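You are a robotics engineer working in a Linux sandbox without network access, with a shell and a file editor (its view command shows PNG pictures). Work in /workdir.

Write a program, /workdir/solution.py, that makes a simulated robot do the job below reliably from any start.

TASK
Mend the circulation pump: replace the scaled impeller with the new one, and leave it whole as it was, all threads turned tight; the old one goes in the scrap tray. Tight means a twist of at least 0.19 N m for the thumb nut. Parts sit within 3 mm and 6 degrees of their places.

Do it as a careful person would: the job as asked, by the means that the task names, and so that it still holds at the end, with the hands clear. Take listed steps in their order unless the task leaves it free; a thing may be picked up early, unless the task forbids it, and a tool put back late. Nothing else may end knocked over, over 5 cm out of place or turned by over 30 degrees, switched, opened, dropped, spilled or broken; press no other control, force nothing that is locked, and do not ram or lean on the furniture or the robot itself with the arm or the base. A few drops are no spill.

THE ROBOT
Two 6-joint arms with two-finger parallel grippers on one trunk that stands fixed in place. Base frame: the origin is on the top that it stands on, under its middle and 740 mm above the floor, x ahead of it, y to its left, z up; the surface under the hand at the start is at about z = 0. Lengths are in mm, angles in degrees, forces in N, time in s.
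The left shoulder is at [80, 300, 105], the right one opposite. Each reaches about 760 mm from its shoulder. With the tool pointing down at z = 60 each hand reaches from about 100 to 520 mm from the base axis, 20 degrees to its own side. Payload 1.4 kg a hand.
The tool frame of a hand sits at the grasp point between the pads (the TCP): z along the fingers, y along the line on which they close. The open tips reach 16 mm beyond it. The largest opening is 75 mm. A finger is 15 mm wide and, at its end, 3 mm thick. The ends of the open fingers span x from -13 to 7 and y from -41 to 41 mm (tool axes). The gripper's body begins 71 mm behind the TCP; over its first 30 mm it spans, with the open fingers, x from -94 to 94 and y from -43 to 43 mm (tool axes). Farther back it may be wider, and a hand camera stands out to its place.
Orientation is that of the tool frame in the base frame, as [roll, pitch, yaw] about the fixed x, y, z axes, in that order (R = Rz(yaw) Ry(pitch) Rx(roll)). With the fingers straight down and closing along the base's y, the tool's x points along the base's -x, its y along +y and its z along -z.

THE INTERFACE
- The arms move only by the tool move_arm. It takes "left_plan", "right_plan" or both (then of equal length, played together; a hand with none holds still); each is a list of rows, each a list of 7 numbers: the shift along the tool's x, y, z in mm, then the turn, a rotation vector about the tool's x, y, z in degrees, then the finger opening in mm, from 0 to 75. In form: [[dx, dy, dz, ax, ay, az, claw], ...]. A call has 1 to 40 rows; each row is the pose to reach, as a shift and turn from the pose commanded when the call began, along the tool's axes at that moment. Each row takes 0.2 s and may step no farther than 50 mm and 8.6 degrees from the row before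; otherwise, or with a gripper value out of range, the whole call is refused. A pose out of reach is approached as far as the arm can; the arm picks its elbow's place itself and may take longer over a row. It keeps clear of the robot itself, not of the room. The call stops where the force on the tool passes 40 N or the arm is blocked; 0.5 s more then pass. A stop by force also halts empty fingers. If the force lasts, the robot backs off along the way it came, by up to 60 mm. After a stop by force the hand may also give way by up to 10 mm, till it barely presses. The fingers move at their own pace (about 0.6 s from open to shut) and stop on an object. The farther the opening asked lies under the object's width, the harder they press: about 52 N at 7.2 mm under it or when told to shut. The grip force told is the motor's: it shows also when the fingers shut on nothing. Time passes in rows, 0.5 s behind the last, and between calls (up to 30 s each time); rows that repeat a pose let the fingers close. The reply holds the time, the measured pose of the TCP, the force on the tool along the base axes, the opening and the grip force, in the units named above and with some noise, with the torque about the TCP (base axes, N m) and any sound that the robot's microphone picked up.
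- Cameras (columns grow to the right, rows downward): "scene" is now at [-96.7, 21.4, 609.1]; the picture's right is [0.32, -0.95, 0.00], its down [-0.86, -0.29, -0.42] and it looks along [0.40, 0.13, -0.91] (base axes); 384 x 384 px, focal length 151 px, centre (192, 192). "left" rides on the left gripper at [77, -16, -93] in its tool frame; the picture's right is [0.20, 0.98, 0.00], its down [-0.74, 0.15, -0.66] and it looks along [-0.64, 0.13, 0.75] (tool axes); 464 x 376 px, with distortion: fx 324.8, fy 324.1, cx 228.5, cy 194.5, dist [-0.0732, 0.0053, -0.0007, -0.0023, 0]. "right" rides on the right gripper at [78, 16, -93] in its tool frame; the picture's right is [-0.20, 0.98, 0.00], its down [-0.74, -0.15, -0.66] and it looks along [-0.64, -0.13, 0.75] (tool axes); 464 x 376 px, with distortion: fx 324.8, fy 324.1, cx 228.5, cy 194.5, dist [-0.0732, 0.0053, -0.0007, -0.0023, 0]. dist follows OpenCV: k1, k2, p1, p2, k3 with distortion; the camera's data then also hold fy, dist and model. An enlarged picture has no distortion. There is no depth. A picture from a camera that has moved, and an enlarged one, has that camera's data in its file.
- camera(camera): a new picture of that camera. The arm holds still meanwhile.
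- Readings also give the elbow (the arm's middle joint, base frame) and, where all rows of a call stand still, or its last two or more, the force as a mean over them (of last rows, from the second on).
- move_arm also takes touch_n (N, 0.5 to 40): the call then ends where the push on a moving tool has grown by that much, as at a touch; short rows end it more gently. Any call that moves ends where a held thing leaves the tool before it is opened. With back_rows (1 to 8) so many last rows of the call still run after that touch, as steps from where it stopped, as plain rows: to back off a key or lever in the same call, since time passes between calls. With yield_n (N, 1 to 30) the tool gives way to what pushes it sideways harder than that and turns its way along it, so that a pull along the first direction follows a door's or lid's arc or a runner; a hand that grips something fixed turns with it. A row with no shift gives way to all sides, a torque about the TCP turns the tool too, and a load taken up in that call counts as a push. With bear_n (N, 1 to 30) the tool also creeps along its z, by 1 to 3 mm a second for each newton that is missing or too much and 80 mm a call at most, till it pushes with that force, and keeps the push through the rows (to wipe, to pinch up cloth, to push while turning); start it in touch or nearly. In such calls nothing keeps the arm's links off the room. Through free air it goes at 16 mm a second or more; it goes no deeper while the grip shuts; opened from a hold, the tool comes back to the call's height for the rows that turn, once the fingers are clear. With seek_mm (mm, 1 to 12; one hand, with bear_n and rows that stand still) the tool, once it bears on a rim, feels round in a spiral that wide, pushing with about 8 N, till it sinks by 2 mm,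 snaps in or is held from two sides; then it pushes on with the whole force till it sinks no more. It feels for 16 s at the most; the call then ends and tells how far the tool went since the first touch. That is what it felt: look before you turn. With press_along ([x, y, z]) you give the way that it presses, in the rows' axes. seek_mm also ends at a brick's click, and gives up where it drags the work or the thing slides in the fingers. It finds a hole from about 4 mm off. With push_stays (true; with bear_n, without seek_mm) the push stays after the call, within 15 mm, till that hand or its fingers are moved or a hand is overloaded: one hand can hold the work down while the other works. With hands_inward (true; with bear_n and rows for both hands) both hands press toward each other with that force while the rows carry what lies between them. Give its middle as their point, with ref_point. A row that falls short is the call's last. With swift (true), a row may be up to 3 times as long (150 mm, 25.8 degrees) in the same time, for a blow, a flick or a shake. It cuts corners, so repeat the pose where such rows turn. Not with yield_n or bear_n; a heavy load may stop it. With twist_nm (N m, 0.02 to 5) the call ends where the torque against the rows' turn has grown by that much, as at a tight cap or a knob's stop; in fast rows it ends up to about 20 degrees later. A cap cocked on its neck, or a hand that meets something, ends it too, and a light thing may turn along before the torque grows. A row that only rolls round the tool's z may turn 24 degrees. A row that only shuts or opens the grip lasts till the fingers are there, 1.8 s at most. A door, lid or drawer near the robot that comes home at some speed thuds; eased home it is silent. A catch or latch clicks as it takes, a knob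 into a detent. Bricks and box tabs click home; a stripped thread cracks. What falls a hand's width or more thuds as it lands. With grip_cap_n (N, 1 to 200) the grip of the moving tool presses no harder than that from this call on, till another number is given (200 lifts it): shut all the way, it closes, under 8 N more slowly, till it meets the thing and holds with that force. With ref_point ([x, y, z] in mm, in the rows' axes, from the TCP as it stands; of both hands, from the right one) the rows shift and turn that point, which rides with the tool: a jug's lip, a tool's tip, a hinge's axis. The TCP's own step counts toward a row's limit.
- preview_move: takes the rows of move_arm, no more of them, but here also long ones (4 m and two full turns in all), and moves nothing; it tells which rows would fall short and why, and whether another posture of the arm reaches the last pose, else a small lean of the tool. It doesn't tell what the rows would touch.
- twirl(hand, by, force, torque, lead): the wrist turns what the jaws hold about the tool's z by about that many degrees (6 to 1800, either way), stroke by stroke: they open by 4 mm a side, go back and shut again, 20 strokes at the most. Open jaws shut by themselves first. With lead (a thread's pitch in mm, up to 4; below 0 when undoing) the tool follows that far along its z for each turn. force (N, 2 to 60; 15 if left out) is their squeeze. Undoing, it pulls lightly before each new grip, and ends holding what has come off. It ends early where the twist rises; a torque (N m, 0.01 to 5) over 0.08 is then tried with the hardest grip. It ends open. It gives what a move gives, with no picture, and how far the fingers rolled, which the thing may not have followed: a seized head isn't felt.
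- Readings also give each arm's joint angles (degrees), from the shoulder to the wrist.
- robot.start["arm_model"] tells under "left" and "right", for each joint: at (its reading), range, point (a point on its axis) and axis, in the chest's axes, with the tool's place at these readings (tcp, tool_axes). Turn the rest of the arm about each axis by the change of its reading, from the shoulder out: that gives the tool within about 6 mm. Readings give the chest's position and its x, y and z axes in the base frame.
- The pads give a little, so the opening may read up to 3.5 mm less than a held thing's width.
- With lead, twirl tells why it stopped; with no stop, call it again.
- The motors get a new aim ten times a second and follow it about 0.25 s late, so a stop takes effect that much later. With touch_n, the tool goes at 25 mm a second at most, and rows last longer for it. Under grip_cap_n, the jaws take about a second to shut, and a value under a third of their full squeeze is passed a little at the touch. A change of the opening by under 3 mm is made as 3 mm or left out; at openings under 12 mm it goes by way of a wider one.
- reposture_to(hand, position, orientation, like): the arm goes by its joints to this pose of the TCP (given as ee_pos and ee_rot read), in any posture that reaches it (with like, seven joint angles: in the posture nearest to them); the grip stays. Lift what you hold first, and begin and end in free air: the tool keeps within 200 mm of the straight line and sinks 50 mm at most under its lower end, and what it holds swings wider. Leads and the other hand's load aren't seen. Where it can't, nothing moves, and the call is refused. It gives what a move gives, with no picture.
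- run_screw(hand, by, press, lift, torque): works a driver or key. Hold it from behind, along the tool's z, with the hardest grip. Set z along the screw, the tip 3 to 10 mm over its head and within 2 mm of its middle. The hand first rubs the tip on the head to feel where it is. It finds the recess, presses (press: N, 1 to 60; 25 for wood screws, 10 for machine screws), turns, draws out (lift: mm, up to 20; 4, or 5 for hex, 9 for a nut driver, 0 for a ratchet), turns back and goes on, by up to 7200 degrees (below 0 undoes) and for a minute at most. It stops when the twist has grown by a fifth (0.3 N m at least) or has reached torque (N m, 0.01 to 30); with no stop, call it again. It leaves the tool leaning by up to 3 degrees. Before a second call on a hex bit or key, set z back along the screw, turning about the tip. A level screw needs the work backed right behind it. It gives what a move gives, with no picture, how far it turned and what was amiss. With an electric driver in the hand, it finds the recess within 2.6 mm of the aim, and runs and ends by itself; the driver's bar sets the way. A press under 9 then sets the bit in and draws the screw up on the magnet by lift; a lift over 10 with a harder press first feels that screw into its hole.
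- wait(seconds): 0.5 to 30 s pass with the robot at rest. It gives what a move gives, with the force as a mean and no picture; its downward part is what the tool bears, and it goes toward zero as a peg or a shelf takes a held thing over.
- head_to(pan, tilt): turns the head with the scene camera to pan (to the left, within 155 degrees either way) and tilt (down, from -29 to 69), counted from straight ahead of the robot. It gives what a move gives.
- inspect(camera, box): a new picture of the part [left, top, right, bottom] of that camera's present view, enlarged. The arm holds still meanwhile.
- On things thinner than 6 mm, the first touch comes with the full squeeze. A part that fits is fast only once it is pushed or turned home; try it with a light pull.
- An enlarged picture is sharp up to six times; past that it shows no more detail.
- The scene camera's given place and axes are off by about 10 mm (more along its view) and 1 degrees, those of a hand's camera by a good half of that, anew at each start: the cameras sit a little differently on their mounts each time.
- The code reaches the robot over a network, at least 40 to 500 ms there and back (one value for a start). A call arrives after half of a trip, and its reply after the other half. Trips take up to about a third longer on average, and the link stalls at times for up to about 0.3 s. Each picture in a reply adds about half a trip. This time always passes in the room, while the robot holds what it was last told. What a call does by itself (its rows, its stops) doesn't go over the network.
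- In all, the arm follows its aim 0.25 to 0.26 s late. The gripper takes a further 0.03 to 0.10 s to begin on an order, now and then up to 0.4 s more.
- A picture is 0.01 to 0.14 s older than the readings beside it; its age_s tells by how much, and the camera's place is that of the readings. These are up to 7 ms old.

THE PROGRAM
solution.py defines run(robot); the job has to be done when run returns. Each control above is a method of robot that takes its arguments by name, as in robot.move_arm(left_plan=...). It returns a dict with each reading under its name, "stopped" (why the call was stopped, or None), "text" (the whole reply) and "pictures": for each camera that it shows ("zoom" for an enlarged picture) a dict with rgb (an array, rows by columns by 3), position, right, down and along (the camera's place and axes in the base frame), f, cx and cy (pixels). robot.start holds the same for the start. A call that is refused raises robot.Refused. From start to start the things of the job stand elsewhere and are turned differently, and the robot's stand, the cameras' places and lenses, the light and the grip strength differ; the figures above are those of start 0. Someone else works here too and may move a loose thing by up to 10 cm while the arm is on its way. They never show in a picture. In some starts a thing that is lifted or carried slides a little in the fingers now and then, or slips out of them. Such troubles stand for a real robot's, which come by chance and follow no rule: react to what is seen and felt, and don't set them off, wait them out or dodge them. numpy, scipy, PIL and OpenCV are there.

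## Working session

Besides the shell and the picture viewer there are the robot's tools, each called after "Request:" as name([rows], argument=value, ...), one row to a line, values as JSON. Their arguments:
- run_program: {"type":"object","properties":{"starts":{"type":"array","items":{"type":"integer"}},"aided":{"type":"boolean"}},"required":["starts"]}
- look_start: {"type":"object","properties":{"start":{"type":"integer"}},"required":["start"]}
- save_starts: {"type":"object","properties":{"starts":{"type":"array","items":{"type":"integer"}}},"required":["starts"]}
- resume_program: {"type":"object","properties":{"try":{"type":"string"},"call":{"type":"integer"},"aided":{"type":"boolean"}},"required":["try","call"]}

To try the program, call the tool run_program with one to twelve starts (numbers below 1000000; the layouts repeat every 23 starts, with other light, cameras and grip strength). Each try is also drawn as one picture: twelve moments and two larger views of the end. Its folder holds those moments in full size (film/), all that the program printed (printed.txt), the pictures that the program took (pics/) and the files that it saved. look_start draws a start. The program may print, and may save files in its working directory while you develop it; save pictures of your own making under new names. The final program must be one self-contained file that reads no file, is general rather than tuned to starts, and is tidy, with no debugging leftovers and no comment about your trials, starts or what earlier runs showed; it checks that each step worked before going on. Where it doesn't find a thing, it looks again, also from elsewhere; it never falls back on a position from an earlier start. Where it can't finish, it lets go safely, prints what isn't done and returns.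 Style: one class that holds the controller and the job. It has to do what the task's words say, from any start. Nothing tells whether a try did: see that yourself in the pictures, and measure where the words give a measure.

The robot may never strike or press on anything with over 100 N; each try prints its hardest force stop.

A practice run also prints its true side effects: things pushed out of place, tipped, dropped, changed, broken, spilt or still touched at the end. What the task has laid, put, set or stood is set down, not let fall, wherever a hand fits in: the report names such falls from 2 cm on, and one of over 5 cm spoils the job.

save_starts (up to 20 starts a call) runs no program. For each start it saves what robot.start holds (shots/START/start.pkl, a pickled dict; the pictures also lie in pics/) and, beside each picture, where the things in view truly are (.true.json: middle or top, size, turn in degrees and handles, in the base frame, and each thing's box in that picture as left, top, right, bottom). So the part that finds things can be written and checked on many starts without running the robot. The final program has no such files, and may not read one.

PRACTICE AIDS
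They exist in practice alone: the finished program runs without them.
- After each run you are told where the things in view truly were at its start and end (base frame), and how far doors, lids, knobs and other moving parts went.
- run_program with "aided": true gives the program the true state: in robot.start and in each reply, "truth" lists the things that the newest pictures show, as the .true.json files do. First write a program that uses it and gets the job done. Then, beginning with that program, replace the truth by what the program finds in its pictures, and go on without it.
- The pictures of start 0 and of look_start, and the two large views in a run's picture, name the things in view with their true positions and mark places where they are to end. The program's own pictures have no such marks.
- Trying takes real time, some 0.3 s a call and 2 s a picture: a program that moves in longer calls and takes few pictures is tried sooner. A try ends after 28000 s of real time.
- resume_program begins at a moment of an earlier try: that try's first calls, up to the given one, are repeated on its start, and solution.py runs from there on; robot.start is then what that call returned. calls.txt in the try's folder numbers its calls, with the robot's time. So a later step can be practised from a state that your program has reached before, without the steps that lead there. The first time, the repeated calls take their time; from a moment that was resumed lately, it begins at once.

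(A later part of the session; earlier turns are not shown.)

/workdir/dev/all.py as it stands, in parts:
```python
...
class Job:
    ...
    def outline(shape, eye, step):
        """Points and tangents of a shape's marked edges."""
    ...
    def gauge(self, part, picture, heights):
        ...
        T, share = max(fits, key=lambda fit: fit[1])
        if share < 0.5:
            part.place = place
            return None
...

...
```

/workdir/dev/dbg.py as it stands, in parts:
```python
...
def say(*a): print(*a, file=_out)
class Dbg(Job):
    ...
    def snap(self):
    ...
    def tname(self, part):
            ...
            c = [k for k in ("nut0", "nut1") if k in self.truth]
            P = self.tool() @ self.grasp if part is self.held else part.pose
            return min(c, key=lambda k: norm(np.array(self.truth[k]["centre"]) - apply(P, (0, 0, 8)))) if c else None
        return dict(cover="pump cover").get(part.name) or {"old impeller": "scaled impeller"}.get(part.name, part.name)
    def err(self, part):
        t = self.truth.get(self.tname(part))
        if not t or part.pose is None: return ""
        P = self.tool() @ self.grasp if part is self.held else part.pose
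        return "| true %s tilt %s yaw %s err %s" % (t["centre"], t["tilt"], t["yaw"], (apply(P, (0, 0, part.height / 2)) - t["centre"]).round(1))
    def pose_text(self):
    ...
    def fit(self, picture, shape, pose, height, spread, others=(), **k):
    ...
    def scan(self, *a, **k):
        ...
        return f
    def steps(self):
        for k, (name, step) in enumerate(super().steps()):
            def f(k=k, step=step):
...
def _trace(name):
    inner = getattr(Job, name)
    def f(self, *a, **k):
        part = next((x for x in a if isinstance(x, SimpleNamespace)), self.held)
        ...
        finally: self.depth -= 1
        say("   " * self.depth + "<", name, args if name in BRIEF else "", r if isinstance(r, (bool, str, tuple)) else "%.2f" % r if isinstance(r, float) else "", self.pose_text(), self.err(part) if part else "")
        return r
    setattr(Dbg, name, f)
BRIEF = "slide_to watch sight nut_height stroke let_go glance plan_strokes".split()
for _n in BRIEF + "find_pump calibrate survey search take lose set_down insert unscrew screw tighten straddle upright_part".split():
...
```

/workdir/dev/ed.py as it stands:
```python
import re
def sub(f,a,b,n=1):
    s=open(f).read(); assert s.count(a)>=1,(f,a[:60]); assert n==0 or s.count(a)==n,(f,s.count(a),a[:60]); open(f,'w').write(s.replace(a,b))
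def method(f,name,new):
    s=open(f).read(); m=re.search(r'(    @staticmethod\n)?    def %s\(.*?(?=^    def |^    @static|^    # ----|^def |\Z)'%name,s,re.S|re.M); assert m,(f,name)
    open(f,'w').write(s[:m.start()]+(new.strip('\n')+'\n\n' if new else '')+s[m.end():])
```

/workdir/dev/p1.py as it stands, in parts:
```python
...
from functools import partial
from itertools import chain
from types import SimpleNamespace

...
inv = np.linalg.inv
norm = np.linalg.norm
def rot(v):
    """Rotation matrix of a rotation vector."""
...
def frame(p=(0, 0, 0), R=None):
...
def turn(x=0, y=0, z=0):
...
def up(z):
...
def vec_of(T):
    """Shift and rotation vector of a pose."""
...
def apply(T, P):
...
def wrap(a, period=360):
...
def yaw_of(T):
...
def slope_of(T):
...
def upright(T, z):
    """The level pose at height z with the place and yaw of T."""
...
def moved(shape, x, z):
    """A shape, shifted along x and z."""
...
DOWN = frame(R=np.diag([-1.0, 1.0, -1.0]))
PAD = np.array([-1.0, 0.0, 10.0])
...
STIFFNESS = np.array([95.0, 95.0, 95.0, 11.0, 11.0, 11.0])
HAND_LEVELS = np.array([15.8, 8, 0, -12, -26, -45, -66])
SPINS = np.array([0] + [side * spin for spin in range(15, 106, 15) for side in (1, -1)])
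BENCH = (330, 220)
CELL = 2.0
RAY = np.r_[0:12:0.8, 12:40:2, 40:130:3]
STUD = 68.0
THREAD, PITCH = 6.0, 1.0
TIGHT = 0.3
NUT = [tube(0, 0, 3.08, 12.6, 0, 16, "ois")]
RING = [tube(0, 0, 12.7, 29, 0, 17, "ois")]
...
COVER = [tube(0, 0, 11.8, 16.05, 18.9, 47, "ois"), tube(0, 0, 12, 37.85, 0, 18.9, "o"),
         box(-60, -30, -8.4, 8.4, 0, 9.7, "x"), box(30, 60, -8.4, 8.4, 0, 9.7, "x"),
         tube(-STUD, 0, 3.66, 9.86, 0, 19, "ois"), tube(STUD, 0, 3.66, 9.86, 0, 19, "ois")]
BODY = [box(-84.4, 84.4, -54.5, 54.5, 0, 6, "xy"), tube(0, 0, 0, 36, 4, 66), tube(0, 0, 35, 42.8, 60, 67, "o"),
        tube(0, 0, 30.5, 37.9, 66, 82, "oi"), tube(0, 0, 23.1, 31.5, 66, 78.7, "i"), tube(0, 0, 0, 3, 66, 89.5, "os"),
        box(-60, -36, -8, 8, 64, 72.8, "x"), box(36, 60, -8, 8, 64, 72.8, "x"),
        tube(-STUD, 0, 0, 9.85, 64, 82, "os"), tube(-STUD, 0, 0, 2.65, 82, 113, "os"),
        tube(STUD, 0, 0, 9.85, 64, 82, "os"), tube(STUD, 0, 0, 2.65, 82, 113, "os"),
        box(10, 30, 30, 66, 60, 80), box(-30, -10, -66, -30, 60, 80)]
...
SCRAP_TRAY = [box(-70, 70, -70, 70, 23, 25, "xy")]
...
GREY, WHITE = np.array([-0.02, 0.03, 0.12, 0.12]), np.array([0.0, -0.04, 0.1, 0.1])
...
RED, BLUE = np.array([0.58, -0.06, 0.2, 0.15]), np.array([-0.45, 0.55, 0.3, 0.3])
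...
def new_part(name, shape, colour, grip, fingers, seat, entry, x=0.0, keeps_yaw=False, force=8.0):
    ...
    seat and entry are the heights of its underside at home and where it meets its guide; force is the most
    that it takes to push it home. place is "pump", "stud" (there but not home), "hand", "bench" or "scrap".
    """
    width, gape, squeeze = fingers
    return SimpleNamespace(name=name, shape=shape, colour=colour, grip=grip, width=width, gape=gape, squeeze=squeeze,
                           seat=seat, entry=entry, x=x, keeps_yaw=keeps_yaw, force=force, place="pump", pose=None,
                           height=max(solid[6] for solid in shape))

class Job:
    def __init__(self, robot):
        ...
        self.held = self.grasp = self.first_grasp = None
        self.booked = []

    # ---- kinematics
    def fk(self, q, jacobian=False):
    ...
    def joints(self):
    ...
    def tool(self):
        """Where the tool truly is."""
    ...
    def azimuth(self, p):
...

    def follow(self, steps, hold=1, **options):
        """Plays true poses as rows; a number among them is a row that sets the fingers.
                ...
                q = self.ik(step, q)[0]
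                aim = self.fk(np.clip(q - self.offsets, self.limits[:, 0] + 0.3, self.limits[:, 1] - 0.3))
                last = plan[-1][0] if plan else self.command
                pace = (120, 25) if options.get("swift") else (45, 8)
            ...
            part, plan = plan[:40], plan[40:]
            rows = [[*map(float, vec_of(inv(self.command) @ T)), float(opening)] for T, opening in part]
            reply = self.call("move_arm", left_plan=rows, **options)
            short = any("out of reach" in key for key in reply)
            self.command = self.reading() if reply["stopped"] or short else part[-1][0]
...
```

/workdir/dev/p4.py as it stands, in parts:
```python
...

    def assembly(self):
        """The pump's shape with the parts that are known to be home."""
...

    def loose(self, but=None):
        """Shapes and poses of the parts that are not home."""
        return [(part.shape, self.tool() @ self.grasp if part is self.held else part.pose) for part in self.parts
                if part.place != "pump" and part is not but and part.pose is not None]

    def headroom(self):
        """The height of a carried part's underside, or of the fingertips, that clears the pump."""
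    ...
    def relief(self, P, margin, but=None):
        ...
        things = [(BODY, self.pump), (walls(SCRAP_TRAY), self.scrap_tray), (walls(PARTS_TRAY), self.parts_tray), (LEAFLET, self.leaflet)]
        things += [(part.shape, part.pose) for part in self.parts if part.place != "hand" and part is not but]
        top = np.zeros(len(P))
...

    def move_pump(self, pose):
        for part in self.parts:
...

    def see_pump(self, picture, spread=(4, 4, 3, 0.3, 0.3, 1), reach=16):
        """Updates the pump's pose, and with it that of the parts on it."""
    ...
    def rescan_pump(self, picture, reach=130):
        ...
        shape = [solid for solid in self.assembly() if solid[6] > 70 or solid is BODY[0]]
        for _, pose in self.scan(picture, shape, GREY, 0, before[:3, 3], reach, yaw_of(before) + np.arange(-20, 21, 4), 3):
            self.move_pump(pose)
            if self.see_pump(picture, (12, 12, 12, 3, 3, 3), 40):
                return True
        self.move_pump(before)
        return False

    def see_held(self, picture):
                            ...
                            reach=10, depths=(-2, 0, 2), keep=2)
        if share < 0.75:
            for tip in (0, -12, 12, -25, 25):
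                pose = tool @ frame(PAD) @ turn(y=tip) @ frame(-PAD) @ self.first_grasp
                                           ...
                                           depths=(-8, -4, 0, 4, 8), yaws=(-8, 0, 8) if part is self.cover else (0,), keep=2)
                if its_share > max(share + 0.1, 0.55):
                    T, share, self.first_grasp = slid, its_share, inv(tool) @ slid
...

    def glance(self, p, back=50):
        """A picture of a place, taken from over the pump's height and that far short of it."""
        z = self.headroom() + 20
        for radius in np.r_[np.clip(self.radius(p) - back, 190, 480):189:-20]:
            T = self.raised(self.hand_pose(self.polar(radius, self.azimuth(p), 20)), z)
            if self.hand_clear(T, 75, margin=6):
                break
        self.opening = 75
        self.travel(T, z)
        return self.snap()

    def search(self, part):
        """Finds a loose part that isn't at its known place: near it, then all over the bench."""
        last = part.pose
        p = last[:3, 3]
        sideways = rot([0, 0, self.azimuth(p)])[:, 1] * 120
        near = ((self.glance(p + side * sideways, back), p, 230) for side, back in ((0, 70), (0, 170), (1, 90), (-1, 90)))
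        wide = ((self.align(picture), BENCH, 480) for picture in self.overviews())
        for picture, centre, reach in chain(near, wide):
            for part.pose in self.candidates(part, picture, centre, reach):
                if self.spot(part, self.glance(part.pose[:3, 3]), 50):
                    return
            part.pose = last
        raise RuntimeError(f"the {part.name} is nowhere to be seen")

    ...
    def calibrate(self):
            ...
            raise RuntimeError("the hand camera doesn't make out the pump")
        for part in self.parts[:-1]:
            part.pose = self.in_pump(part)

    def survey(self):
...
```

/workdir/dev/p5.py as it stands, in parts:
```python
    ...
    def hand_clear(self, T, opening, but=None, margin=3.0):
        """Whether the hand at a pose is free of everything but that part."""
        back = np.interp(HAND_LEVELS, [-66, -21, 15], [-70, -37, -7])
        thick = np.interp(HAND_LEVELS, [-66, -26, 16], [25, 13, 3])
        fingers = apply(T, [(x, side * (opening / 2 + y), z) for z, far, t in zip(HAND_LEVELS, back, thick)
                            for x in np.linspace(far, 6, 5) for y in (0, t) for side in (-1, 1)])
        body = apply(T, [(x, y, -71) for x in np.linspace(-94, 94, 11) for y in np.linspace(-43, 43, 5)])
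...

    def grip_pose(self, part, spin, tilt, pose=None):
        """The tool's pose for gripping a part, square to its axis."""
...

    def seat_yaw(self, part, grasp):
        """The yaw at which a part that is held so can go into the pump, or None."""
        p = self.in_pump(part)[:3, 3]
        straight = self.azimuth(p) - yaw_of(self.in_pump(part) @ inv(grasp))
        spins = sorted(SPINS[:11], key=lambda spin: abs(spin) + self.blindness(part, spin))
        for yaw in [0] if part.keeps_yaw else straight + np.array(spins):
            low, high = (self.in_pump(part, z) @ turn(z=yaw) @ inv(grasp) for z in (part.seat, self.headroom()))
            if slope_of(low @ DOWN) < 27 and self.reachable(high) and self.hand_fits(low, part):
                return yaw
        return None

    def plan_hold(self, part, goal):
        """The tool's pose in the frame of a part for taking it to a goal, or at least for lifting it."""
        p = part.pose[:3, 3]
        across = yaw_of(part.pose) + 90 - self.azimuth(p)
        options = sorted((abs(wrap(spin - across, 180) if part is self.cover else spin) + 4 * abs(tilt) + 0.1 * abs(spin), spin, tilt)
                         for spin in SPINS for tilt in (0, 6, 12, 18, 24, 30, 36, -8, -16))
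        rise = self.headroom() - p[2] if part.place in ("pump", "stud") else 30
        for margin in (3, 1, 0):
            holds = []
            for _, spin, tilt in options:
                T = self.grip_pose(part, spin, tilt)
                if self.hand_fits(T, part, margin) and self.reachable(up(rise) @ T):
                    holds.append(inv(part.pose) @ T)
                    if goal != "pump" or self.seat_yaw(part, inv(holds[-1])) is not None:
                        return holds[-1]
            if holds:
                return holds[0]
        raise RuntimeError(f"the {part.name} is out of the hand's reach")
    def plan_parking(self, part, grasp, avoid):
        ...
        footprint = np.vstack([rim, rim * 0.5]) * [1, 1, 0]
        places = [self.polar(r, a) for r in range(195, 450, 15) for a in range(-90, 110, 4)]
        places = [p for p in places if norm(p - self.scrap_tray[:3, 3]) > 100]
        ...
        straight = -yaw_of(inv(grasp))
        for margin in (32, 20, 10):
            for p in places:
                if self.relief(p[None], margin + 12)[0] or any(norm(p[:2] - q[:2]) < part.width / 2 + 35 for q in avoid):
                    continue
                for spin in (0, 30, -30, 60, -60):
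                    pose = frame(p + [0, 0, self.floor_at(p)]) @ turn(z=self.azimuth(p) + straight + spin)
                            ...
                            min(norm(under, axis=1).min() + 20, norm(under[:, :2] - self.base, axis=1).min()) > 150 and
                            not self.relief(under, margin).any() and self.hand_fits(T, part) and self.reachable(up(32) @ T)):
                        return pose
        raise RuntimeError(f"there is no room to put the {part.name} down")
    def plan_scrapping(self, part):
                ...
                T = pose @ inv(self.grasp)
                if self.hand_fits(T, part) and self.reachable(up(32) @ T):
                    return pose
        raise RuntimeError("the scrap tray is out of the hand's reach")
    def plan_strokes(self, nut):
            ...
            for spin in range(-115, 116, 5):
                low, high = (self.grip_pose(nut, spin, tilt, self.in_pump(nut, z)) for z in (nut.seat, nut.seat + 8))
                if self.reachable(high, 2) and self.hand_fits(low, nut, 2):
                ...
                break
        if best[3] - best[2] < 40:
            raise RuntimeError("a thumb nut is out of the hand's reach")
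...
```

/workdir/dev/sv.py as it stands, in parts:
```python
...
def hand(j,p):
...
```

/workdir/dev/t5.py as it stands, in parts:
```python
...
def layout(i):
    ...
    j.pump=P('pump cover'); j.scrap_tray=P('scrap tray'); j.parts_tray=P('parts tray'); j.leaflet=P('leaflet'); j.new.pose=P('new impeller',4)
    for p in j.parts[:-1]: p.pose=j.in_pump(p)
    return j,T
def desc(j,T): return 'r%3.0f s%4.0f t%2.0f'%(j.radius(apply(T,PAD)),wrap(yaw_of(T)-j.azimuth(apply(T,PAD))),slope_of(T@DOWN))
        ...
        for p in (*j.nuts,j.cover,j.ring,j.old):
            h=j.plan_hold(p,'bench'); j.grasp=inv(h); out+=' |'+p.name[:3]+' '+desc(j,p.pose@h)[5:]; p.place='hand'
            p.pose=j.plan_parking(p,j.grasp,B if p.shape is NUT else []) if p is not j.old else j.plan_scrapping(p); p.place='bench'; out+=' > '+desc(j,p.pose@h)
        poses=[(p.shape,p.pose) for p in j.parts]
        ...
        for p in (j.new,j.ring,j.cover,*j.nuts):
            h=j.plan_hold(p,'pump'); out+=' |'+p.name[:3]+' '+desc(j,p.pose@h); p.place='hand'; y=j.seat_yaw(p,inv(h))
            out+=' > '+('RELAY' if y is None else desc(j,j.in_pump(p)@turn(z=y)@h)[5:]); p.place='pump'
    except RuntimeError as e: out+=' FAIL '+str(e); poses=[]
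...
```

```bash
cd /workdir/dev; mkdir -p v1 && cp p?.py dbg.py v1/; python - <<'EOF'
from ed import *
# ---------------- p1
sub('p1.py',"from itertools import chain\n","from itertools import chain, product\n")
sub('p1.py',"HAND_LEVELS = np.array([15.8, 8, 0, -12, -26, -45, -66])\n","HAND_LEVELS = np.array([15.8, 8, 0, -12, -26, -40, -50])\n")
sub('p1.py',"BENCH = (330, 220)\n","SEEK = [(0, 0), (-1.7, 0), (1.7, 0), (0, 1.5), (0, -1.5), (-3.4, 0), (3.4, 0)]\nBENCH = (330, 220)\n")
sub('p1.py',"TIGHT = 0.3\n","TIGHT, NUT_GRIP = 0.3, 36.0\n")
sub('p1.py','''    that it takes to push it home. place is "pump", "stud" (there but not home), "hand", "bench" or "scrap".
''','''    that it takes to push it home. place is "pump" (rise over its seat), "hand", "bench" or "scrap" (at pose).
''')
sub('p1.py','''force=force, place="pump", pose=None,
                           height=max(solid[6] for solid in shape))''','''force=force, place="pump", rise=0.0, pose=None,
                           height=max(solid[6] for solid in shape), thread=THREAD * (shape is NUT))''')
sub('p1.py',"        self.booked = []\n","        self.booked, self.blocked = [], []\n")
sub('p1.py','''    def follow(self, steps, hold=1, **options):''','''    def aim_for(self, q):
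        """The pose to command for true joint angles."""
        return self.fk(np.clip(q - self.offsets, self.limits[:, 0] + 0.3, self.limits[:, 1] - 0.3))

    def row(self, aim, opening):
        return [*map(float, vec_of(inv(self.command) @ aim)), float(opening)]

    def spares_body(self, T):
        """Whether the arm can come down to a pose without meeting the robot itself."""
        a, b, c = self.joints() + self.offsets, self.posture(self.raised(T, 150))[0], self.posture(T)[0]
        rows = [self.row(self.aim_for(q), self.opening) for q in (*np.linspace(a, b, 6)[1:], c)]
        return f"{len(rows)} (row" not in self.call("preview_move", left_plan=rows)["text"]

    def follow(self, steps, hold=1, **options):''')
sub('p1.py',"                aim = self.fk(np.clip(q - self.offsets, self.limits[:, 0] + 0.3, self.limits[:, 1] - 0.3))\n","                aim = self.aim_for(q)\n")
sub('p1.py','''            rows = [[*map(float, vec_of(inv(self.command) @ T)), float(opening)] for T, opening in part]
            reply = self.call("move_arm", left_plan=rows, **options)
''','''            reply = self.call("move_arm", left_plan=[self.row(*entry) for entry in part], **options)
''')
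# ---------------- p4
method('p4.py','in_pump','''
    def in_pump(self, part, rise=0.0):
        """The pose of a part that stands so far over its seat."""
        return self.pump @ frame((part.x, 0, part.seat + rise))

    def where(self, part):
        if part is self.held:
            return self.tool() @ self.grasp
        return self.in_pump(part, part.rise) if part.place == "pump" else part.pose
''')
method('p4.py','assembly','''
    def assembly(self, but=None):
        """The pump's shape with the parts that are on it."""
        return BODY + [solid for part in self.parts if part.place == "pump" and part is not but
                       for solid in moved(part.shape, part.x, part.seat + part.rise)]
''')
method('p4.py','loose','''
    def loose(self, but=None):
        """Shapes and poses of the parts that are off the pump."""
        return [(part.shape, self.where(part)) for part in self.parts
                if part.place != "pump" and part is not but and self.where(part) is not None]
''')
sub('p4.py',"things += [(part.shape, part.pose) for part in self.parts if part.place != \"hand\" and part is not but]","things += [(part.shape, self.where(part)) for part in self.parts if part is not self.held and part is not but]")
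method('p4.py','move_pump','')
method('p4.py','see_pump','''
    def see_pump(self, picture, spread=(4, 4, 3, 0.3, 0.3, 1), reach=16, but=None):
        """Updates the pump's pose, without going by the one part whose height is in doubt."""
        centre = self.pump @ up(90)
        others = self.loose() + ([(but.shape, self.where(but))] if but else [])
        T, share = self.fit(picture, self.assembly(but), upright(centre, centre[2, 3]) @ up(-90), 90, spread, others, reach=reach,
                            depths=np.arange(-spread[2], spread[2] + 1, 3), yaws=(0,) if reach < 30 else (-3, 0, 3))
        if share > 0.45:
            self.pump = T
        return share > 0.45
''')
sub('p4.py','''        for _, pose in self.scan(picture, shape, GREY, 0, before[:3, 3], reach, yaw_of(before) + np.arange(-20, 21, 4), 3):
            self.move_pump(pose)
''','''        for _, self.pump in self.scan(picture, shape, GREY, 0, before[:3, 3], reach, yaw_of(before) + np.arange(-20, 21, 4), 3):
''')
sub('p4.py',"        self.move_pump(before)\n","        self.pump = before\n")
sub('p4.py',"        if share < 0.75:\n            for tip","        if share < 0.5:\n            for tip")
sub('p4.py',"if its_share > max(share + 0.1, 0.55):","if its_share > max(share + 0.1, 0.6):")
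method('p4.py','glance','''
    def glance(self, p, back=50):
        """A picture of a place, taken from over the pump's height and that far short of it."""
        z = self.headroom() + (self.held.grip if self.held else 20)
        for radius in np.r_[np.clip(self.radius(p) - back, 190, 480):189:-20]:
            T = self.raised(self.hand_pose(self.polar(radius, self.azimuth(p), 20)), z)
            if self.hand_clear(T, 75, margin=6):
                break
        self.opening = self.opening if self.held else 75
        self.travel(T, z)
        return self.snap()

    def see_scrap_tray(self):
        """Updates the scrap tray's pose. Returns the picture that shows it."""
        for _ in range(2):
            picture = self.glance(self.scrap_tray[:3, 3], 30)
            score, pose = self.scan(picture, SCRAP_TRAY, RED, 0, self.scrap_tray[:3, 3], 130, range(0, 90, 2), 1)[0]
            if score > 0.4:
                self.scrap_tray = pose
                return picture
            found = (self.scan(self.align(view), SCRAP_TRAY, RED, 0, BENCH, 480, range(0, 90, 2), 1)[0] for view in self.overviews())
            self.scrap_tray = next((pose for score, pose in found if score > 0.5), self.scrap_tray)
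        raise RuntimeError("the scrap tray is nowhere to be seen")
''')
sub('p4.py','''        for part in self.parts[:-1]:
            part.pose = self.in_pump(part)
''','')
# ---------------- p5
sub('p5.py',"back = np.interp(HAND_LEVELS, [-66, -21, 15], [-70, -37, -7])","back = np.interp(HAND_LEVELS, [-50, -40, -21, 15], [-94, -60, -37, -7])")
sub('p5.py',"thick = np.interp(HAND_LEVELS, [-66, -26, 16], [25, 13, 3])","thick = np.interp(HAND_LEVELS, [-50, -26, 16], [22, 13, 3])")
sub('p5.py',"for x in np.linspace(far, 6, 5) for y in (0, t) for side in (-1, 1)])","for x in np.r_[far:6:8, 6] for y in (0, t / 2, t) for side in (-1, 1)])")
method('p5.py','grip_pose','''
    def grip_pose(self, part, pose, spin, tilt):
        """The tool's pose for gripping a part at a pose, square to its axis."""
        centre = pose @ up(part.grip)
        return centre @ inv(upright(centre, centre[2, 3])) @ self.hand_pose(centre[:3, 3], spin, tilt)
''')
method('p5.py','seat_yaw','''
    def seat_yaw(self, part, grasp):
        """The yaw at which a part that is held so can go into the pump, or None."""
        p = self.in_pump(part)[:3, 3]
        lean = slope_of(self.raised(self.hand_pose(p), self.headroom() + part.grip) @ DOWN)
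        if slope_of(inv(grasp) @ DOWN) > lean + 14:
            return None
        straight = self.azimuth(p) - yaw_of(self.in_pump(part) @ inv(grasp))
        spins = sorted(SPINS[:11], key=lambda spin: abs(spin) + self.blindness(part, spin))
        for yaw in [0] if part.keeps_yaw else straight + np.array(spins):
            low, high = (self.in_pump(part, rise) @ turn(z=yaw) @ inv(grasp) for rise in (0, self.headroom() - part.seat))
            if self.reachable(high, 2) and self.hand_fits(low, part, 2):
                return yaw
        return None
''')
method('p5.py','plan_hold','''
    def plan_hold(self, part, goal):
        """The tool's pose in the frame of a part for taking it to a goal, or at least for lifting it."""
        pose = self.where(part)
        across = yaw_of(pose) + 90 - self.azimuth(pose[:3, 3])
        options = sorted((abs(wrap(spin - across, 180) if part is self.cover else spin) + 4 * abs(tilt) + 0.1 * abs(spin), spin, tilt)
                         for spin in SPINS for tilt in (0, 6, 12, 18, 24, 30, 36, -8, -16))
        lift = up(self.headroom() - pose[2, 3] if part.place == "pump" else 30)
        grips = [self.grip_pose(part, pose, spin, tilt) for _, spin, tilt in options]
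        grips = [T for T in grips if self.reachable(lift @ T) and all(norm(vec_of(inv(U) @ T)) > 25 for U in self.blocked)]
        for margin, direct in product((4, 1), (goal == "pump", False)):
            for T in grips:
                if (self.hand_fits(T, part, margin) and (not direct or self.seat_yaw(part, inv(T) @ pose) is not None) and
                        self.spares_body(T)):
                    return inv(pose) @ T
        raise RuntimeError(f"the {part.name} is out of the hand's reach")
''')
sub('p5.py',"for r in range(195, 450, 15)","for r in range(210, 450, 15)")
sub('p5.py','''        for margin in (32, 20, 10):
            for p in places:
                if self.relief(p[None], margin + 12)[0] or any(norm(p[:2] - q[:2]) < part.width / 2 + 35 for q in avoid):
                    continue
''','''        for margin, room in ((32, 110), (25, 85), (20, 50), (10, 0)):
            free = (self.relief(np.array(places), margin + 12) == 0) & (self.relief(np.array(places), room) < 55)
            for p in np.array(places)[free]:
                if any(norm(p[:2] - q[:2]) < part.width / 2 + 35 for q in avoid):
                    continue
''')
sub('p5.py',"self.hand_fits(T, part) and self.reachable(up(32) @ T)):\n                        return pose","self.hand_fits(T, part, 4) and self.reachable(up(32) @ T) and\n                            self.spares_body(T)):\n                        return pose")
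sub('p5.py',"                if self.hand_fits(T, part) and self.reachable(up(32) @ T):\n","                if self.hand_fits(T, part) and self.reachable(up(32) @ T) and self.spares_body(T):\n")
sub('p5.py',"low, high = (self.grip_pose(nut, spin, tilt, self.in_pump(nut, z)) for z in (nut.seat, nut.seat + 8))","low, high = (self.grip_pose(nut, self.in_pump(nut, rise), spin, tilt) for rise in (0, THREAD + 2))")
sub('p5.py',"best[3] - best[2] < 40","best[3] - best[2] < 50")
EOF
cat > p6.py <<'EOF'
    # ---- handling

    def holding(self):
        part = self.held
        return (part.squeeze + part.width) / 2 < self.state["left_gripper_width"] < part.width + 4

    def carry(self, T):
        """Goes to a pose over the top of the pump."""
        return self.travel(T, self.headroom() + (self.held.grip if self.held else 8))

    def slide_to(self, T, force, way=-1, home=False):
        """Moves the held part straight down or up to a pose, harder while it sticks. With home, it ends against a stop.

        Returns the way that is left.
        """
        left, push = way * (T[2, 3] - self.tool()[2, 3]), 0
        for _ in range(40):
            before = left
            ahead = max(left - (9 if way > 0 else 5), -3 if home else -1.5)
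            stopped = self.follow([self.loaded(up(-way * ahead) @ T, -way * push)])
            left = way * (T[2, 3] - self.tool()[2, 3])
            if stopped or left < (-6 if home else 1) or not self.holding():
                break
            if before - left > 10:
                push = 0
            elif before - left < 1:
                force = min(force, push + 6) if left < 2 else force
                if push >= force:
                    break
                push += 4
        if push:
            self.follow([up(-way * left) @ T])
        return left

    def sight(self, part):
        """Looks at a part that isn't in the hand."""
        picture = self.snap()
        if part.place == "pump":
            return self.see_pump(picture) or self.rescan_pump(picture)
        return self.see_part(part, picture) or self.spot(part, picture, 130)

    def reach_for(self, part, hold):
        """Brings the open fingers round a part. Gives up where it isn't as planned."""
        self.opening = part.gape
        planned = self.where(part)
        self.carry(self.raised(planned @ hold, planned[2, 3] + part.height + 22))
        for rise, within in ((part.height - part.grip + 10, 15), (0, 6)):
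            if not self.sight(part):
                self.withdraw()
                self.search(part)
                return False
            change, planned = vec_of(inv(planned) @ self.where(part)), self.where(part)
            if norm(change[:3]) > within or norm(change[3:]) > 6:
                return False
            if rise:
                self.go(up(rise) @ planned @ hold, 12)
            if self.settle(planned @ hold) or norm(vec_of(inv(self.tool()) @ planned @ hold)[:3]) > 4:
                self.blocked.append(planned @ hold)
                return False
        return True

    def withdraw(self, rise=30):
        T = self.tool()
        self.go(self.raised(T, apply(T, PAD)[2] + rise), 12)

    def let_go(self, place):
        part, pose, self.held = self.held, self.where(self.held), None
        part.place, part.pose, part.rise = place, pose, (inv(self.pump) @ pose)[2, 3] - part.seat
        self.follow([part.gape])
        self.withdraw(part.height - part.grip + 22)

    def take(self, part, goal):
        """Grips a part and lifts it clear."""
        hold = self.plan_hold(part, goal)
        if not self.reach_for(part, hold):
            return
        self.follow([part.squeeze])
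        pose, place = self.where(part), part.place
        grasp = inv(self.tool()) @ pose
        self.grasp = self.first_grasp = frame((0, -apply(grasp, (0, 0, part.grip))[1], 0)) @ grasp
        self.held, part.place = part, "hand"
        if not self.holding():
            return self.let_go(place)
        if place == "pump" and self.slide_to(up(part.entry + 4 - pose[2, 3]) @ pose @ hold, part.force, 1) > 5:
            self.let_go(place)
            return self.gauge(part)
        self.go(up(self.headroom() - pose[2, 3] if place == "pump" else 30) @ pose @ hold, 12)
        self.watch()

    def watch(self, pump=False):
        """Looks at the held part, and at the pump if asked. Tells whether all is in order."""
        picture = self.snap()
        if not self.holding():
            self.lose()
            return False
        seen = self.see_held(picture)
        return seen and (not pump or self.see_pump(picture) or self.rescan_pump(picture))

    def lose(self):
        """Finds the part that has left the fingers."""
        part = self.held
        self.let_go("bench")
        part.pose = upright(part.pose, 0)
        self.search(part)

    def set_down(self, part, plan, place):
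        """Sets the held part down at the pose that plan() gives."""
        pose = plan()
        self.carry(up(30) @ pose @ inv(self.grasp))
        before = self.grasp
        if not self.watch() and self.held is None:
            return
        if norm(vec_of(inv(before) @ self.grasp)[3:]) > 4:
            pose = plan()
        T = pose @ inv(self.grasp)
        self.settle(up(7) @ T, 1.5)
        if self.slide_to(T, 4, home=True) > 9:
            self.booked.append(pose[:3, 3])
            return self.withdraw()
        self.let_go(place)
        part.pose = upright(part.pose, part.pose[2, 3])
        self.see_part(part, self.snap(), 20)

    def park(self, part):
        self.set_down(part, lambda: self.plan_parking(part, self.grasp, self.booked), "bench")

    def scrap(self, part):
        self.see_scrap_tray()
        if self.watch() or self.held:
            self.set_down(part, lambda: self.plan_scrapping(part), "scrap")

    def gauge(self, part):
        """Finds how high a part sits on its guide, or else where it has gone."""
        picture = self.snap()
        self.see_pump(picture, but=part)
        others = self.loose() + [(self.assembly(part), self.pump)]
        fits = [self.fit(picture, part.shape, self.in_pump(part, rise), part.height, (0.7, 0.7, 3, 0.7, 0.7, 1), others)
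                for rise in np.arange(0, part.entry - part.seat + 3, 3)]
        T, share = max(fits, key=lambda fit: fit[1])
        if share > 0.45:
            part.rise = max(0.0, (inv(self.pump) @ T)[2, 3] - part.seat)
        else:
            part.pose, part.place = self.where(part), "bench"
            if not self.see_part(part, picture, 30):
                self.search(part)

    def insert(self, part):
        """Lowers the held part onto its guide and pushes it home."""
        yaw = self.seat_yaw(part, self.grasp)
        if yaw is None:
            return self.park(part)
        entry, clear = part.entry - part.seat, self.headroom() - part.seat
        guides = [(-STUD, 0, 0), (STUD, 0, 0)] if part is self.cover else [(0, 0, 0)]

        def aim(rise, along=0, across=0):
            T = self.in_pump(part, rise) @ turn(z=yaw) @ inv(self.grasp)
            return frame(rot([0, 0, yaw_of(T)]) @ (along, across, 0)) @ T

        self.carry(aim(clear))
        for look in range(7):
            if not self.watch(pump=True):
                return
            miss = apply(inv(self.in_pump(part) @ turn(z=yaw)) @ self.where(part), guides) - guides
            if look > 1 and norm(miss[:, :2], axis=1).max() < 0.3 + 0.12 * look:
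                break
            if not self.hand_fits(aim(part.thread), part, 1):
                return self.withdraw()
            self.settle(aim(entry + (4 if look else 18 if part is self.ring else 10)), 0.4)
        free = min(entry - part.thread, 7)
        for shift in SEEK:
            if any(shift):
                self.settle(aim(entry + 4, *shift), 0.4)
            if self.slide_to(aim(entry - free, *shift), 4) < 0.5 * free + 0.5 or not self.holding():
                break
        else:
            return self.go(aim(clear), 12)
        self.slide_to(aim(part.thread, *shift), part.force, home=True)
        self.let_go("pump")
        self.gauge(part)
        if part.rise < part.thread + 2:
            part.rise = part.thread

    def bring(self, part, goal):
        """Takes a part to the "bench", the "scrap" tray or the "pump", whatever happens on the way."""
        self.blocked = []
        for _ in range(20):
            if part.place == goal and (goal != "pump" or part.rise <= part.thread):
                return
            if self.held is part:
                dict(pump=self.insert, scrap=self.scrap, bench=self.park)[goal](part)
            else:
                self.take(part, goal)
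        raise RuntimeError(f"the {part.name} didn't get to the {goal}")

EOF
cat > p7.py <<'EOF'
    # ---- threads

    def sweep(self, nut, tilt, start, end, rise=0.0):
        """Poses that turn the hand about a nut's axis, rising with its thread."""
        count = max(1, int(np.ceil(abs(end - start) / 23)))
        return [self.grip_pose(nut, self.in_pump(nut, np.clip(nut.rise + rise * k, 0, THREAD)), start + (end - start) * k, tilt)
                for k in np.arange(1, count + 1) / count]

    def straddle(self, nut):
        """Brings the open fingers round a nut on its stud. Returns the tilt and the spins for its strokes."""
        for _ in range(4):
            tilt, low, high = self.plan_strokes(nut)
            middle = min(range(low + 50, high + 1, 5), key=lambda spin: abs(spin) + self.blindness(nut, spin))
            if self.reach_for(nut, inv(self.where(nut)) @ self.grip_pose(nut, self.where(nut), middle, tilt)):
                return tilt, low, middle, high
        raise RuntimeError("the fingers didn't get round a thumb nut")

    def stroke(self, nut, tilt, start, middle, end, squeeze, **options):
        """One turn of the wrist with the nut in the fingers, from and back to the middle spin. Returns its angle."""
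        self.follow([*self.sweep(nut, tilt, middle, start), squeeze], swift=True)
        self.follow(self.sweep(nut, tilt, start, end, PITCH * (end - start) / 360), swift=True, **options)
        end = wrap(yaw_of(self.tool()) - self.azimuth(self.where(nut)[:3, 3]))
        angle = max(0, abs(end - start) - 8)
        nut.rise = np.clip(nut.rise + np.sign(end - start) * PITCH * angle / 360, 0, THREAD)
        self.follow([nut.gape, *self.sweep(nut, tilt, end, middle)], swift=True)
        self.see_pump(self.snap(), (2, 2, 1, 0.2, 0.2, 0.5), 8)
        return angle

    def unscrew(self, nut, squeeze):
        """Turns a nut off its thread, so that it rests on the stud's tip."""
        tilt, low, middle, high = self.straddle(nut)
        for _ in range(int(np.ceil((THREAD - min(nut.rise, 4) + 0.5) / PITCH * 360 / (high - low - 8)))):
            self.stroke(nut, tilt, low, middle, high, squeeze)
        self.withdraw()
        self.gauge(nut)

    def tighten(self, nut, tilt, middle, squeeze):
        """Turns a nut on in small steps. It is tight if the twist is there early and the fingers then slip on it."""
        self.follow([squeeze])
        twists = []
        for spin in range(middle, middle - 48, -6):
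            self.follow(self.sweep(nut, tilt, spin, spin - 6), hold=2)
            twists.append(self.state["left_moment"][2])
        self.follow([nut.gape, *self.sweep(nut, tilt, middle - 48, middle)], swift=True)
        return max(twists[:5]) >= TIGHT

    def screw(self, nut, grip):
        """Runs a nut down its thread with a grip that slips before the thread can suffer. Tells whether it came tight."""
        tilt, low, middle, high = self.straddle(nut)
        self.follow([nut.squeeze])
        squeeze = nut.width - np.clip((nut.width - nut.squeeze) * grip / max(1, self.state["left_gripper_force"]), 2.5, 8)
        self.follow([nut.gape])
        tight = False
        for _ in range(int((nut.rise + 1) / PITCH * 360 / (high - low - 8)) + 3):
            resisted = self.stroke(nut, tilt, high, middle, low, squeeze, twist_nm=0.22) < high - low - 20
            tight = (resisted or nut.rise == 0) and self.tighten(nut, tilt, middle, squeeze)
            if tight:
                break
        self.withdraw()
        self.gauge(nut)
        return tight

    # ---- the job

    def book_cover(self):
        """Keeps the nuts off the place that the cover will need."""
        pose = self.plan_parking(self.cover, inv(self.plan_hold(self.cover, "bench")), [])
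        self.booked = list(apply(pose, self.outline(COVER, np.array([1.0, 0, 1e3]), 12)[0]))

    def remove(self, nut):
        self.book_cover()
        for attempt in range(4):
            self.unscrew(nut, nut.squeeze - 1.5 * attempt)
            for _ in range(3):
                if nut.place == "pump" and nut.rise > THREAD - 2:
                    self.take(nut, "bench")
            if nut.place != "pump":
                self.bring(nut, "bench")
                self.booked = []
                return
        raise RuntimeError("a thumb nut doesn't come off")

    def fasten(self, nut):
        for attempt in range(4):
            self.bring(nut, "pump")
            tight = self.screw(nut, NUT_GRIP + 4 * attempt)
            if tight and nut.place == "pump" and nut.rise < 2.5:
                nut.rise = 0.0
                return
            if nut.place == "pump" and (tight or nut.rise > THREAD - 1.5):
                self.remove(nut)
        raise RuntimeError("a thumb nut doesn't come tight")

    def check_scrap(self):
        """Makes sure that the old impeller lies in the scrap tray."""
        for _ in range(3):
            self.bring(self.old, "scrap")
            picture = self.see_scrap_tray()
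            if not (self.see_part(self.old, picture) or self.spot(self.old, picture, 130)):
                self.search(self.old)
            if np.abs((inv(self.scrap_tray) @ self.old.pose)[:2, 3]).max() < 52:
                return
            self.old.place = "bench"
        raise RuntimeError("the old impeller doesn't stay in the scrap tray")

    def steps(self):
        yield "finding the things", self.survey
        for nut in self.nuts:
            yield "taking off a thumb nut", partial(self.remove, nut)
        for part in (self.cover, self.ring):
            yield f"taking off the {part.name}", partial(self.bring, part, "bench")
        yield "scrapping the old impeller", self.check_scrap
        for part in (self.new, self.ring, self.cover):
            yield f"fitting the {part.name}", partial(self.bring, part, "pump")
        for nut in self.nuts:
            yield "tightening a thumb nut", partial(self.fasten, nut)
        yield "checking the scrap tray", self.check_scrap

    def stand_clear(self):
        """Puts down what is held and takes the hand out of the way."""
        if self.held is not None:
            self.park(self.held)
        self.withdraw()
        self.travel(self.hand_pose(self.polar(240, 60, 160)), 160)

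    def work(self):
        steps = list(self.steps())
        for k, (_, step) in enumerate(steps):
            try:
                step()
            except (RuntimeError, self.robot.Refused) as trouble:
                print(f"Stopped: {trouble}. Not done: {', '.join(name for name, _ in steps[k:])}.")
                break
        self.stand_clear()

EOF
python - <<'EOF'
from ed import *
sub('dbg.py',"P = self.tool() @ self.grasp if part is self.held else part.pose","P = self.where(part)",2)
sub('dbg.py',"if not t or part.pose is None: return \"\"","if not t or self.pump is None or self.where(part) is None: return \"\"")
sub('dbg.py',"""            return min(c, key""","""            return P is not None and min(c, key""")
sub('dbg.py','''(apply(P, (0, 0, part.height / 2)) - t["centre"]).round(1))''','''(apply(P, (0, 0, part.height / 2)) - t["centre"]).round(1)) + (" rise %.1f" % part.rise if part.place == "pump" else "")''')
sub('dbg.py','BRIEF = "slide_to watch sight nut_height stroke','BRIEF = "slide_to watch sight gauge see_scrap_tray stroke')
sub('dbg.py',"r if isinstance(r, (bool, str, tuple)) else","r if isinstance(r, (bool, np.bool_, str, tuple)) else")
sub('dbg.py',"    def steps(self):\n","""    def tighten(self, *a):
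        n = len(self.log); r = super().tighten(*a)
        say("   twists", [(x["left_moment"][2], x["left_gripper_force"]) for _, x in self.log[n:-1]])
        return r
    def spares_body(self, T):
        r = super().spares_body(T)
        if not r: say("   body in the way", T[:3, 3])
        return r
    def steps(self):
""")
sub('dbg.py',"    inner = getattr(Job, name)\n","    inner = getattr(Dbg, name)\n")
sub('t5.py',"    for p in j.parts[:-1]: p.pose=j.in_pump(p)\n","    j.spares_body=lambda T: True\n")
sub('t5.py',"""desc(j,p.pose@h)[5:]; p.place='hand'
""","""desc(j,j.where(p)@h)[5:]; p.place='hand'; j.held=p
""")
sub('t5.py',"p.place='bench'; out+=","p.place='bench'; j.held=None; out+=")
sub('t5.py',"desc(j,p.pose@h); p.place='hand'; y=","desc(j,p.pose@h); p.place='hand'; j.held=p; y=")
sub('t5.py',"[5:]); p.place='pump'","[5:]); p.place='pump'; j.held=None")
EOF
export OMP_NUM_THREADS=1; python -c "import sv"; (python t5.py 0 12 > /tmp/a.txt &  python t5.py 12 23 > /tmp/b.txt; wait); cat /tmp/a.txt /tmp/b.txt | sed -E 's/ +/ /g; s/s 0 t 0/./g; s/\(0, -115, 115\)/F/g' | cut -c1-260
```

```text
 0 r248 F F |thu . > r225 . |thu . > r420 . |cov s -30 t 6 > r270 s -60 t 6 |gui . > r435 . |old . > r385 .
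 |new r380 . > s -0 t 0 |gui r435 . > s -0 t 0 |cov r270 s -60 t 0 > s -30 t 0 |thu r225 . > . |thu r420 . > s -45 t 0 2s
 1 r360 (6, -115, 115) F |thu s 0 t12 > r270 s 0 t12 |thu s 0 t 6 > r330 s 0 t 6 |cov s 0 t12 > r255 s 0 t12 |gui s 0 t 6 > r270 s 0 t 6 |old s 0 t 6 > r398 s 0 t 6
 |new r444 s -0 t 6 > s 0 t 6 |gui r270 s -0 t 6 > s 0 t 6 |cov r255 s 0 t 6 > s 0 t 6 |thu r270 s 0 t 6 > s 15 t 6 |thu r330 s 0 t 6 > s 0 t 6 2s
 2 r305 F F |thu s 0 t 6 > r255 s 0 t 6 |thu s 0 t 6 > r435 s 30 t 6 |cov s 0 t 6 > r225 s -30 t 6 |gui . > r435 s 30 t 0 |old . > r394 .
 |new r374 . > s -0 t 0 |gui r435 . > s -30 t 0 |cov r225 s -30 t 6 > s 0 t 6 |thu r255 . > s 15 t 0 |thu r435 . > s -45 t 0 2s
 3 r333 F (6, -110, 110) |thu . > r315 . |thu s 0 t12 > r375 s 0 t12 |cov s 45 t12 > r270 s 0 t12 |gui s -15 t 0 > r225 . |old s 0 t 6 > r309 s 0 t 6
 |new r438 s 0 t 6 > s 0 t 6 |gui r225 . > s -15 t 0 |cov r270 s 75 t 0 > s 120 t 0 |thu r315 . > . |thu r375 s 0 t12 > s 45 t12 2s
 4 r234 F F |thu . > r300 . |thu . > r360 . |cov s -30 t 6 > r390 s 0 t 6 |gui . > r210 . |old . > r263 .
 |new r406 . > . |gui r210 . > . |cov r390 s -15 t 0 > s -45 t 0 |thu r300 . > . |thu r360 . > s -45 t 0 2s
 5 r295 F F |thu s -0 t 0 > r210 . |thu s -0 t 6 > r345 s 0 t 6 |cov s -45 t12 > r270 s -0 t12 |gui s -0 t 0 > r390 s 60 t 0 |old s -0 t 0 > r336 .
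 |new r426 . > . |gui r390 s 15 t 6 > s -45 t 6 |cov r270 s -30 t 0 > s -75 t 0 |thu r210 . > . |thu r345 s -0 t 6 > s -60 t 6 2s
 6 r394 (6, -115, 115) (6, -90, 90) |thu s 0 t12 > r255 s -0 t12 |thu s 0 t12 > r210 s 0 t12 |cov s 0 t18 > r255 s 0 t18 |gui s 0 t 6 > r210 s 0 t 6 |old s 0 t12 > r347 s 0 t12
 |new r426 s 0 t12 > s 0 t12 |gui r210 s -0 t 6 > s 0 t 6 |cov r255 s 0 t12 > s -0 t12 |thu r255 s -0 t12 > s 0 t12 |thu r210 s 0 t12 > s -15 t12 3s
 7 r225 F F |thu . > r285 . |thu . > r330 . |cov s 30 t 6 > r300 s 30 t 6 |gui . > r390 . |old . > r281 .
 |new r213 . > . |gui r390 . > . |cov r300 s 30 t 0 > s 30 t 0 |thu r285 . > s 45 t 0 |thu r330 . > s -0 t 0 2s
 8 r255 F F |thu . > r435 . |thu s 0 t 6 > r330 s -0 t 6 |cov s -45 t 6 > r240 s 0 t 6 |gui . > r390 . |old . > r319 .
 |new r414 . > . |gui r390 . > . |cov r240 . > s -45 t 0 |thu r435 . > . |thu r330 . > s -60 t 0 2s
 9 r285 F F |thu s 0 t 6 > r375 s -0 t 6 |thu . > r405 . |cov s 30 t 6 > r330 s 60 t 6 |gui . > r435 . |old . > r562 s 0 t28
 |new r221 . > . |gui r435 . > . |cov r330 s 75 t 0 > s 45 t 0 |thu r375 . > s 60 t 0 |thu r405 . > . 2s
10 r285 F F |thu . > r210 s -0 t 0 |thu s 0 t 6 > r315 s 0 t 6 |cov s -30 t 6 > r270 s -60 t 6 |gui . > r420 . |old . > r307 .
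 |new r444 s 0 t 6 > s -0 t 6 |gui r420 . > . |cov r270 s -75 t 0 > s -45 t 0 |thu r210 . > s -0 t 0 |thu r315 s 0 t 6 > s -60 t 6 2s
11 r388 (12, -80, 80) F |thu s 0 t12 > r270 s 0 t12 |thu s 0 t 6 > r330 s 0 t 6 |cov s 15 t12 > r240 s 0 t12 |gui s 0 t 6 > r270 s 0 t 6 |old s 0 t12 > r368 s 0 t12
 |new r441 s 0 t12 > s 0 t12 |gui r270 s 0 t 6 > s 0 t 6 |cov r240 s 0 t12 > s 15 t12 |thu r270 s 0 t12 > s 30 t12 |thu r330 s 0 t 6 > s 0 t 6 3s
12 r305 F F |thu s 0 t 6 > r225 s 0 t 6 |thu . > r360 . |cov s 0 t 6 > r270 s 0 t 6 |gui . > r390 s -30 t 0 |old . > r380 .
 |new r480 s 0 t12 > s 0 t12 |gui r390 s -15 t 0 > s 15 t 0 |cov r270 s 30 t 6 > s 30 t 6 |thu r225 s 0 t 6 > s 30 t 6 |thu r360 . > . 2s
13 r370 F (6, -115, 115) |thu s 0 t 6 > r210 s 0 t 6 |thu s 0 t12 > r255 s 0 t12 |cov s -15 t12 > r240 s 60 t12 |gui s 0 t 6 > r300 s 30 t 6 |old s 0 t 6 > r368 s 0 t 6
 |new r421 s 0 t 6 > s 0 t 6 |gui r300 s 0 t 6 > s -30 t 6 |cov r240 s 60 t12 > s -15 t12 |thu r210 s 0 t 6 > s 0 t 6 |thu r255 s 0 t12 > s -15 t12 2s
14 r312 F (6, -115, 115) |thu . > r210 . |thu s 0 t12 > r240 s -0 t12 |cov s 60 t12 > r375 s 30 t12 |gui . > r240 . |old s 0 t 6 > r366 s 0 t 6
 |new r568 s 0 t30 > RELAY |gui r240 . > . |cov r375 s 60 t 0 > s 90 t 0 |thu r210 . > . |thu r240 s 0 t12 > s 60 t12 2s
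15 r344 F F |thu s 0 t 6 > r270 s 0 t 6 |thu s 0 t 6 > r345 s 0 t 6 |cov s 0 t12 > r315 s 30 t12 |gui s 0 t 6 > r420 s 0 t 6 |old s 0 t 6 > r539 s 0 t22
 |new r214 . > s 75 t 0 |gui r420 s 0 t 6 > s 0 t 6 |cov r315 s 30 t 6 > s -0 t 6 |thu r270 s 0 t 6 > s 15 t 6 |thu r345 s 0 t 6 > s 0 t 6 2s
16 r189 F F |thu . > r405 s -0 t 0 |thu . > r315 s 60 t 0 |cov s 0 t 6 > r390 s 30 t 6 |gui . > r255 s 60 t 0 |old . > r222 .
 |new r327 . > . |gui r255 s 15 t 6 > s -45 t 6 |cov r390 . > s -30 t 0 |thu r405 . > . |thu r315 s 60 t 0 > s -45 t 0 2s
17 r198 F F |thu s -0 t 0 > r210 s -0 t 0 |thu . > r345 s 30 t 0 |cov s -15 t 6 > r315 s 0 t 6 |gui . > r390 . |old . > r337 .
 |new r389 s -0 t 0 > . |gui r390 . > . |cov r315 s -15 t 0 > s -30 t 0 |thu r210 . > . |thu r345 s -15 t 0 > s -45 t 0 2s
18 r322 F (6, -115, 115) |thu . > r210 . |thu s 0 t12 > r315 s 0 t12 |cov s -45 t12 > r225 s 0 t12 |gui . > r405 s -0 t 0 |old s 0 t 6 > r360 s -0 t 6
 |new r392 . > s 30 t 0 |gui r405 . > . |cov r225 s -0 t 6 > s -45 t 6 |thu r210 s -0 t 0 > . |thu r315 s 0 t 6 > s 0 t 6 2s
19 r289 F F |thu . > r315 . |thu s 0 t 6 > r375 s 0 t 6 |cov s -30 t 6 > r225 s 60 t 6 |gui . > r420 s 30 t 0 |old . > r300 .
 |new r448 s 0 t 6 > s 0 t 6 |gui r420 s 30 t 0 > . |cov r225 s 30 t 0 > s -60 t 0 |thu r315 . > . |thu r375 . > s -75 t 0 2s
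20 r394 F (18, -65, 65) |thu s 0 t 6 > r225 s 0 t 6 |thu s 0 t18 > r225 s 0 t18 |cov s -45 t18 > r240 s 0 t18 |gui s 0 t 6 > r255 s 0 t 6 |old s 0 t12 > r368 s 0 t12
 |new r399 s 0 t12 > s 0 t12 |gui r255 s 0 t 6 > s 0 t 6 |cov r240 s 0 t12 > s -45 t12 |thu r225 s -0 t 0 > s 75 t 0 |thu r225 s -0 t18 > s -30 t18 5s
21 r353 F (6, -115, 115) |thu s 0 t 6 > r225 s 0 t 6 |thu s 0 t12 > r300 s -0 t12 |cov s -15 t12 > r210 s 0 t12 |gui s 0 t 6 > r255 s 0 t 6 |old s 0 t 6 > r367 s 0 t 6
 |new r423 s -0 t 6 > s -0 t 6 |gui r255 s 0 t 6 > s 0 t 6 |cov r210 s 0 t 6 > s -15 t 6 |thu r225 s 0 t 6 > s 0 t 6 |thu r300 s 0 t 6 > s -30 t 6 2s
22 r315 F (6, -115, 115) |thu . > r345 . |thu s -0 t12 > r225 s -0 t12 |cov s -60 t12 > r240 s -30 t12 |gui . > r270 . |old s 0 t 6 > r372 s -0 t 6
 |new r504 s 0 t18 > RELAY |gui r270 . > . |cov r240 s -75 t 0 > s-105 t 0 |thu r345 . > s -0 t 0 |thu r225 s -0 t12 > s -60 t12 2s
```

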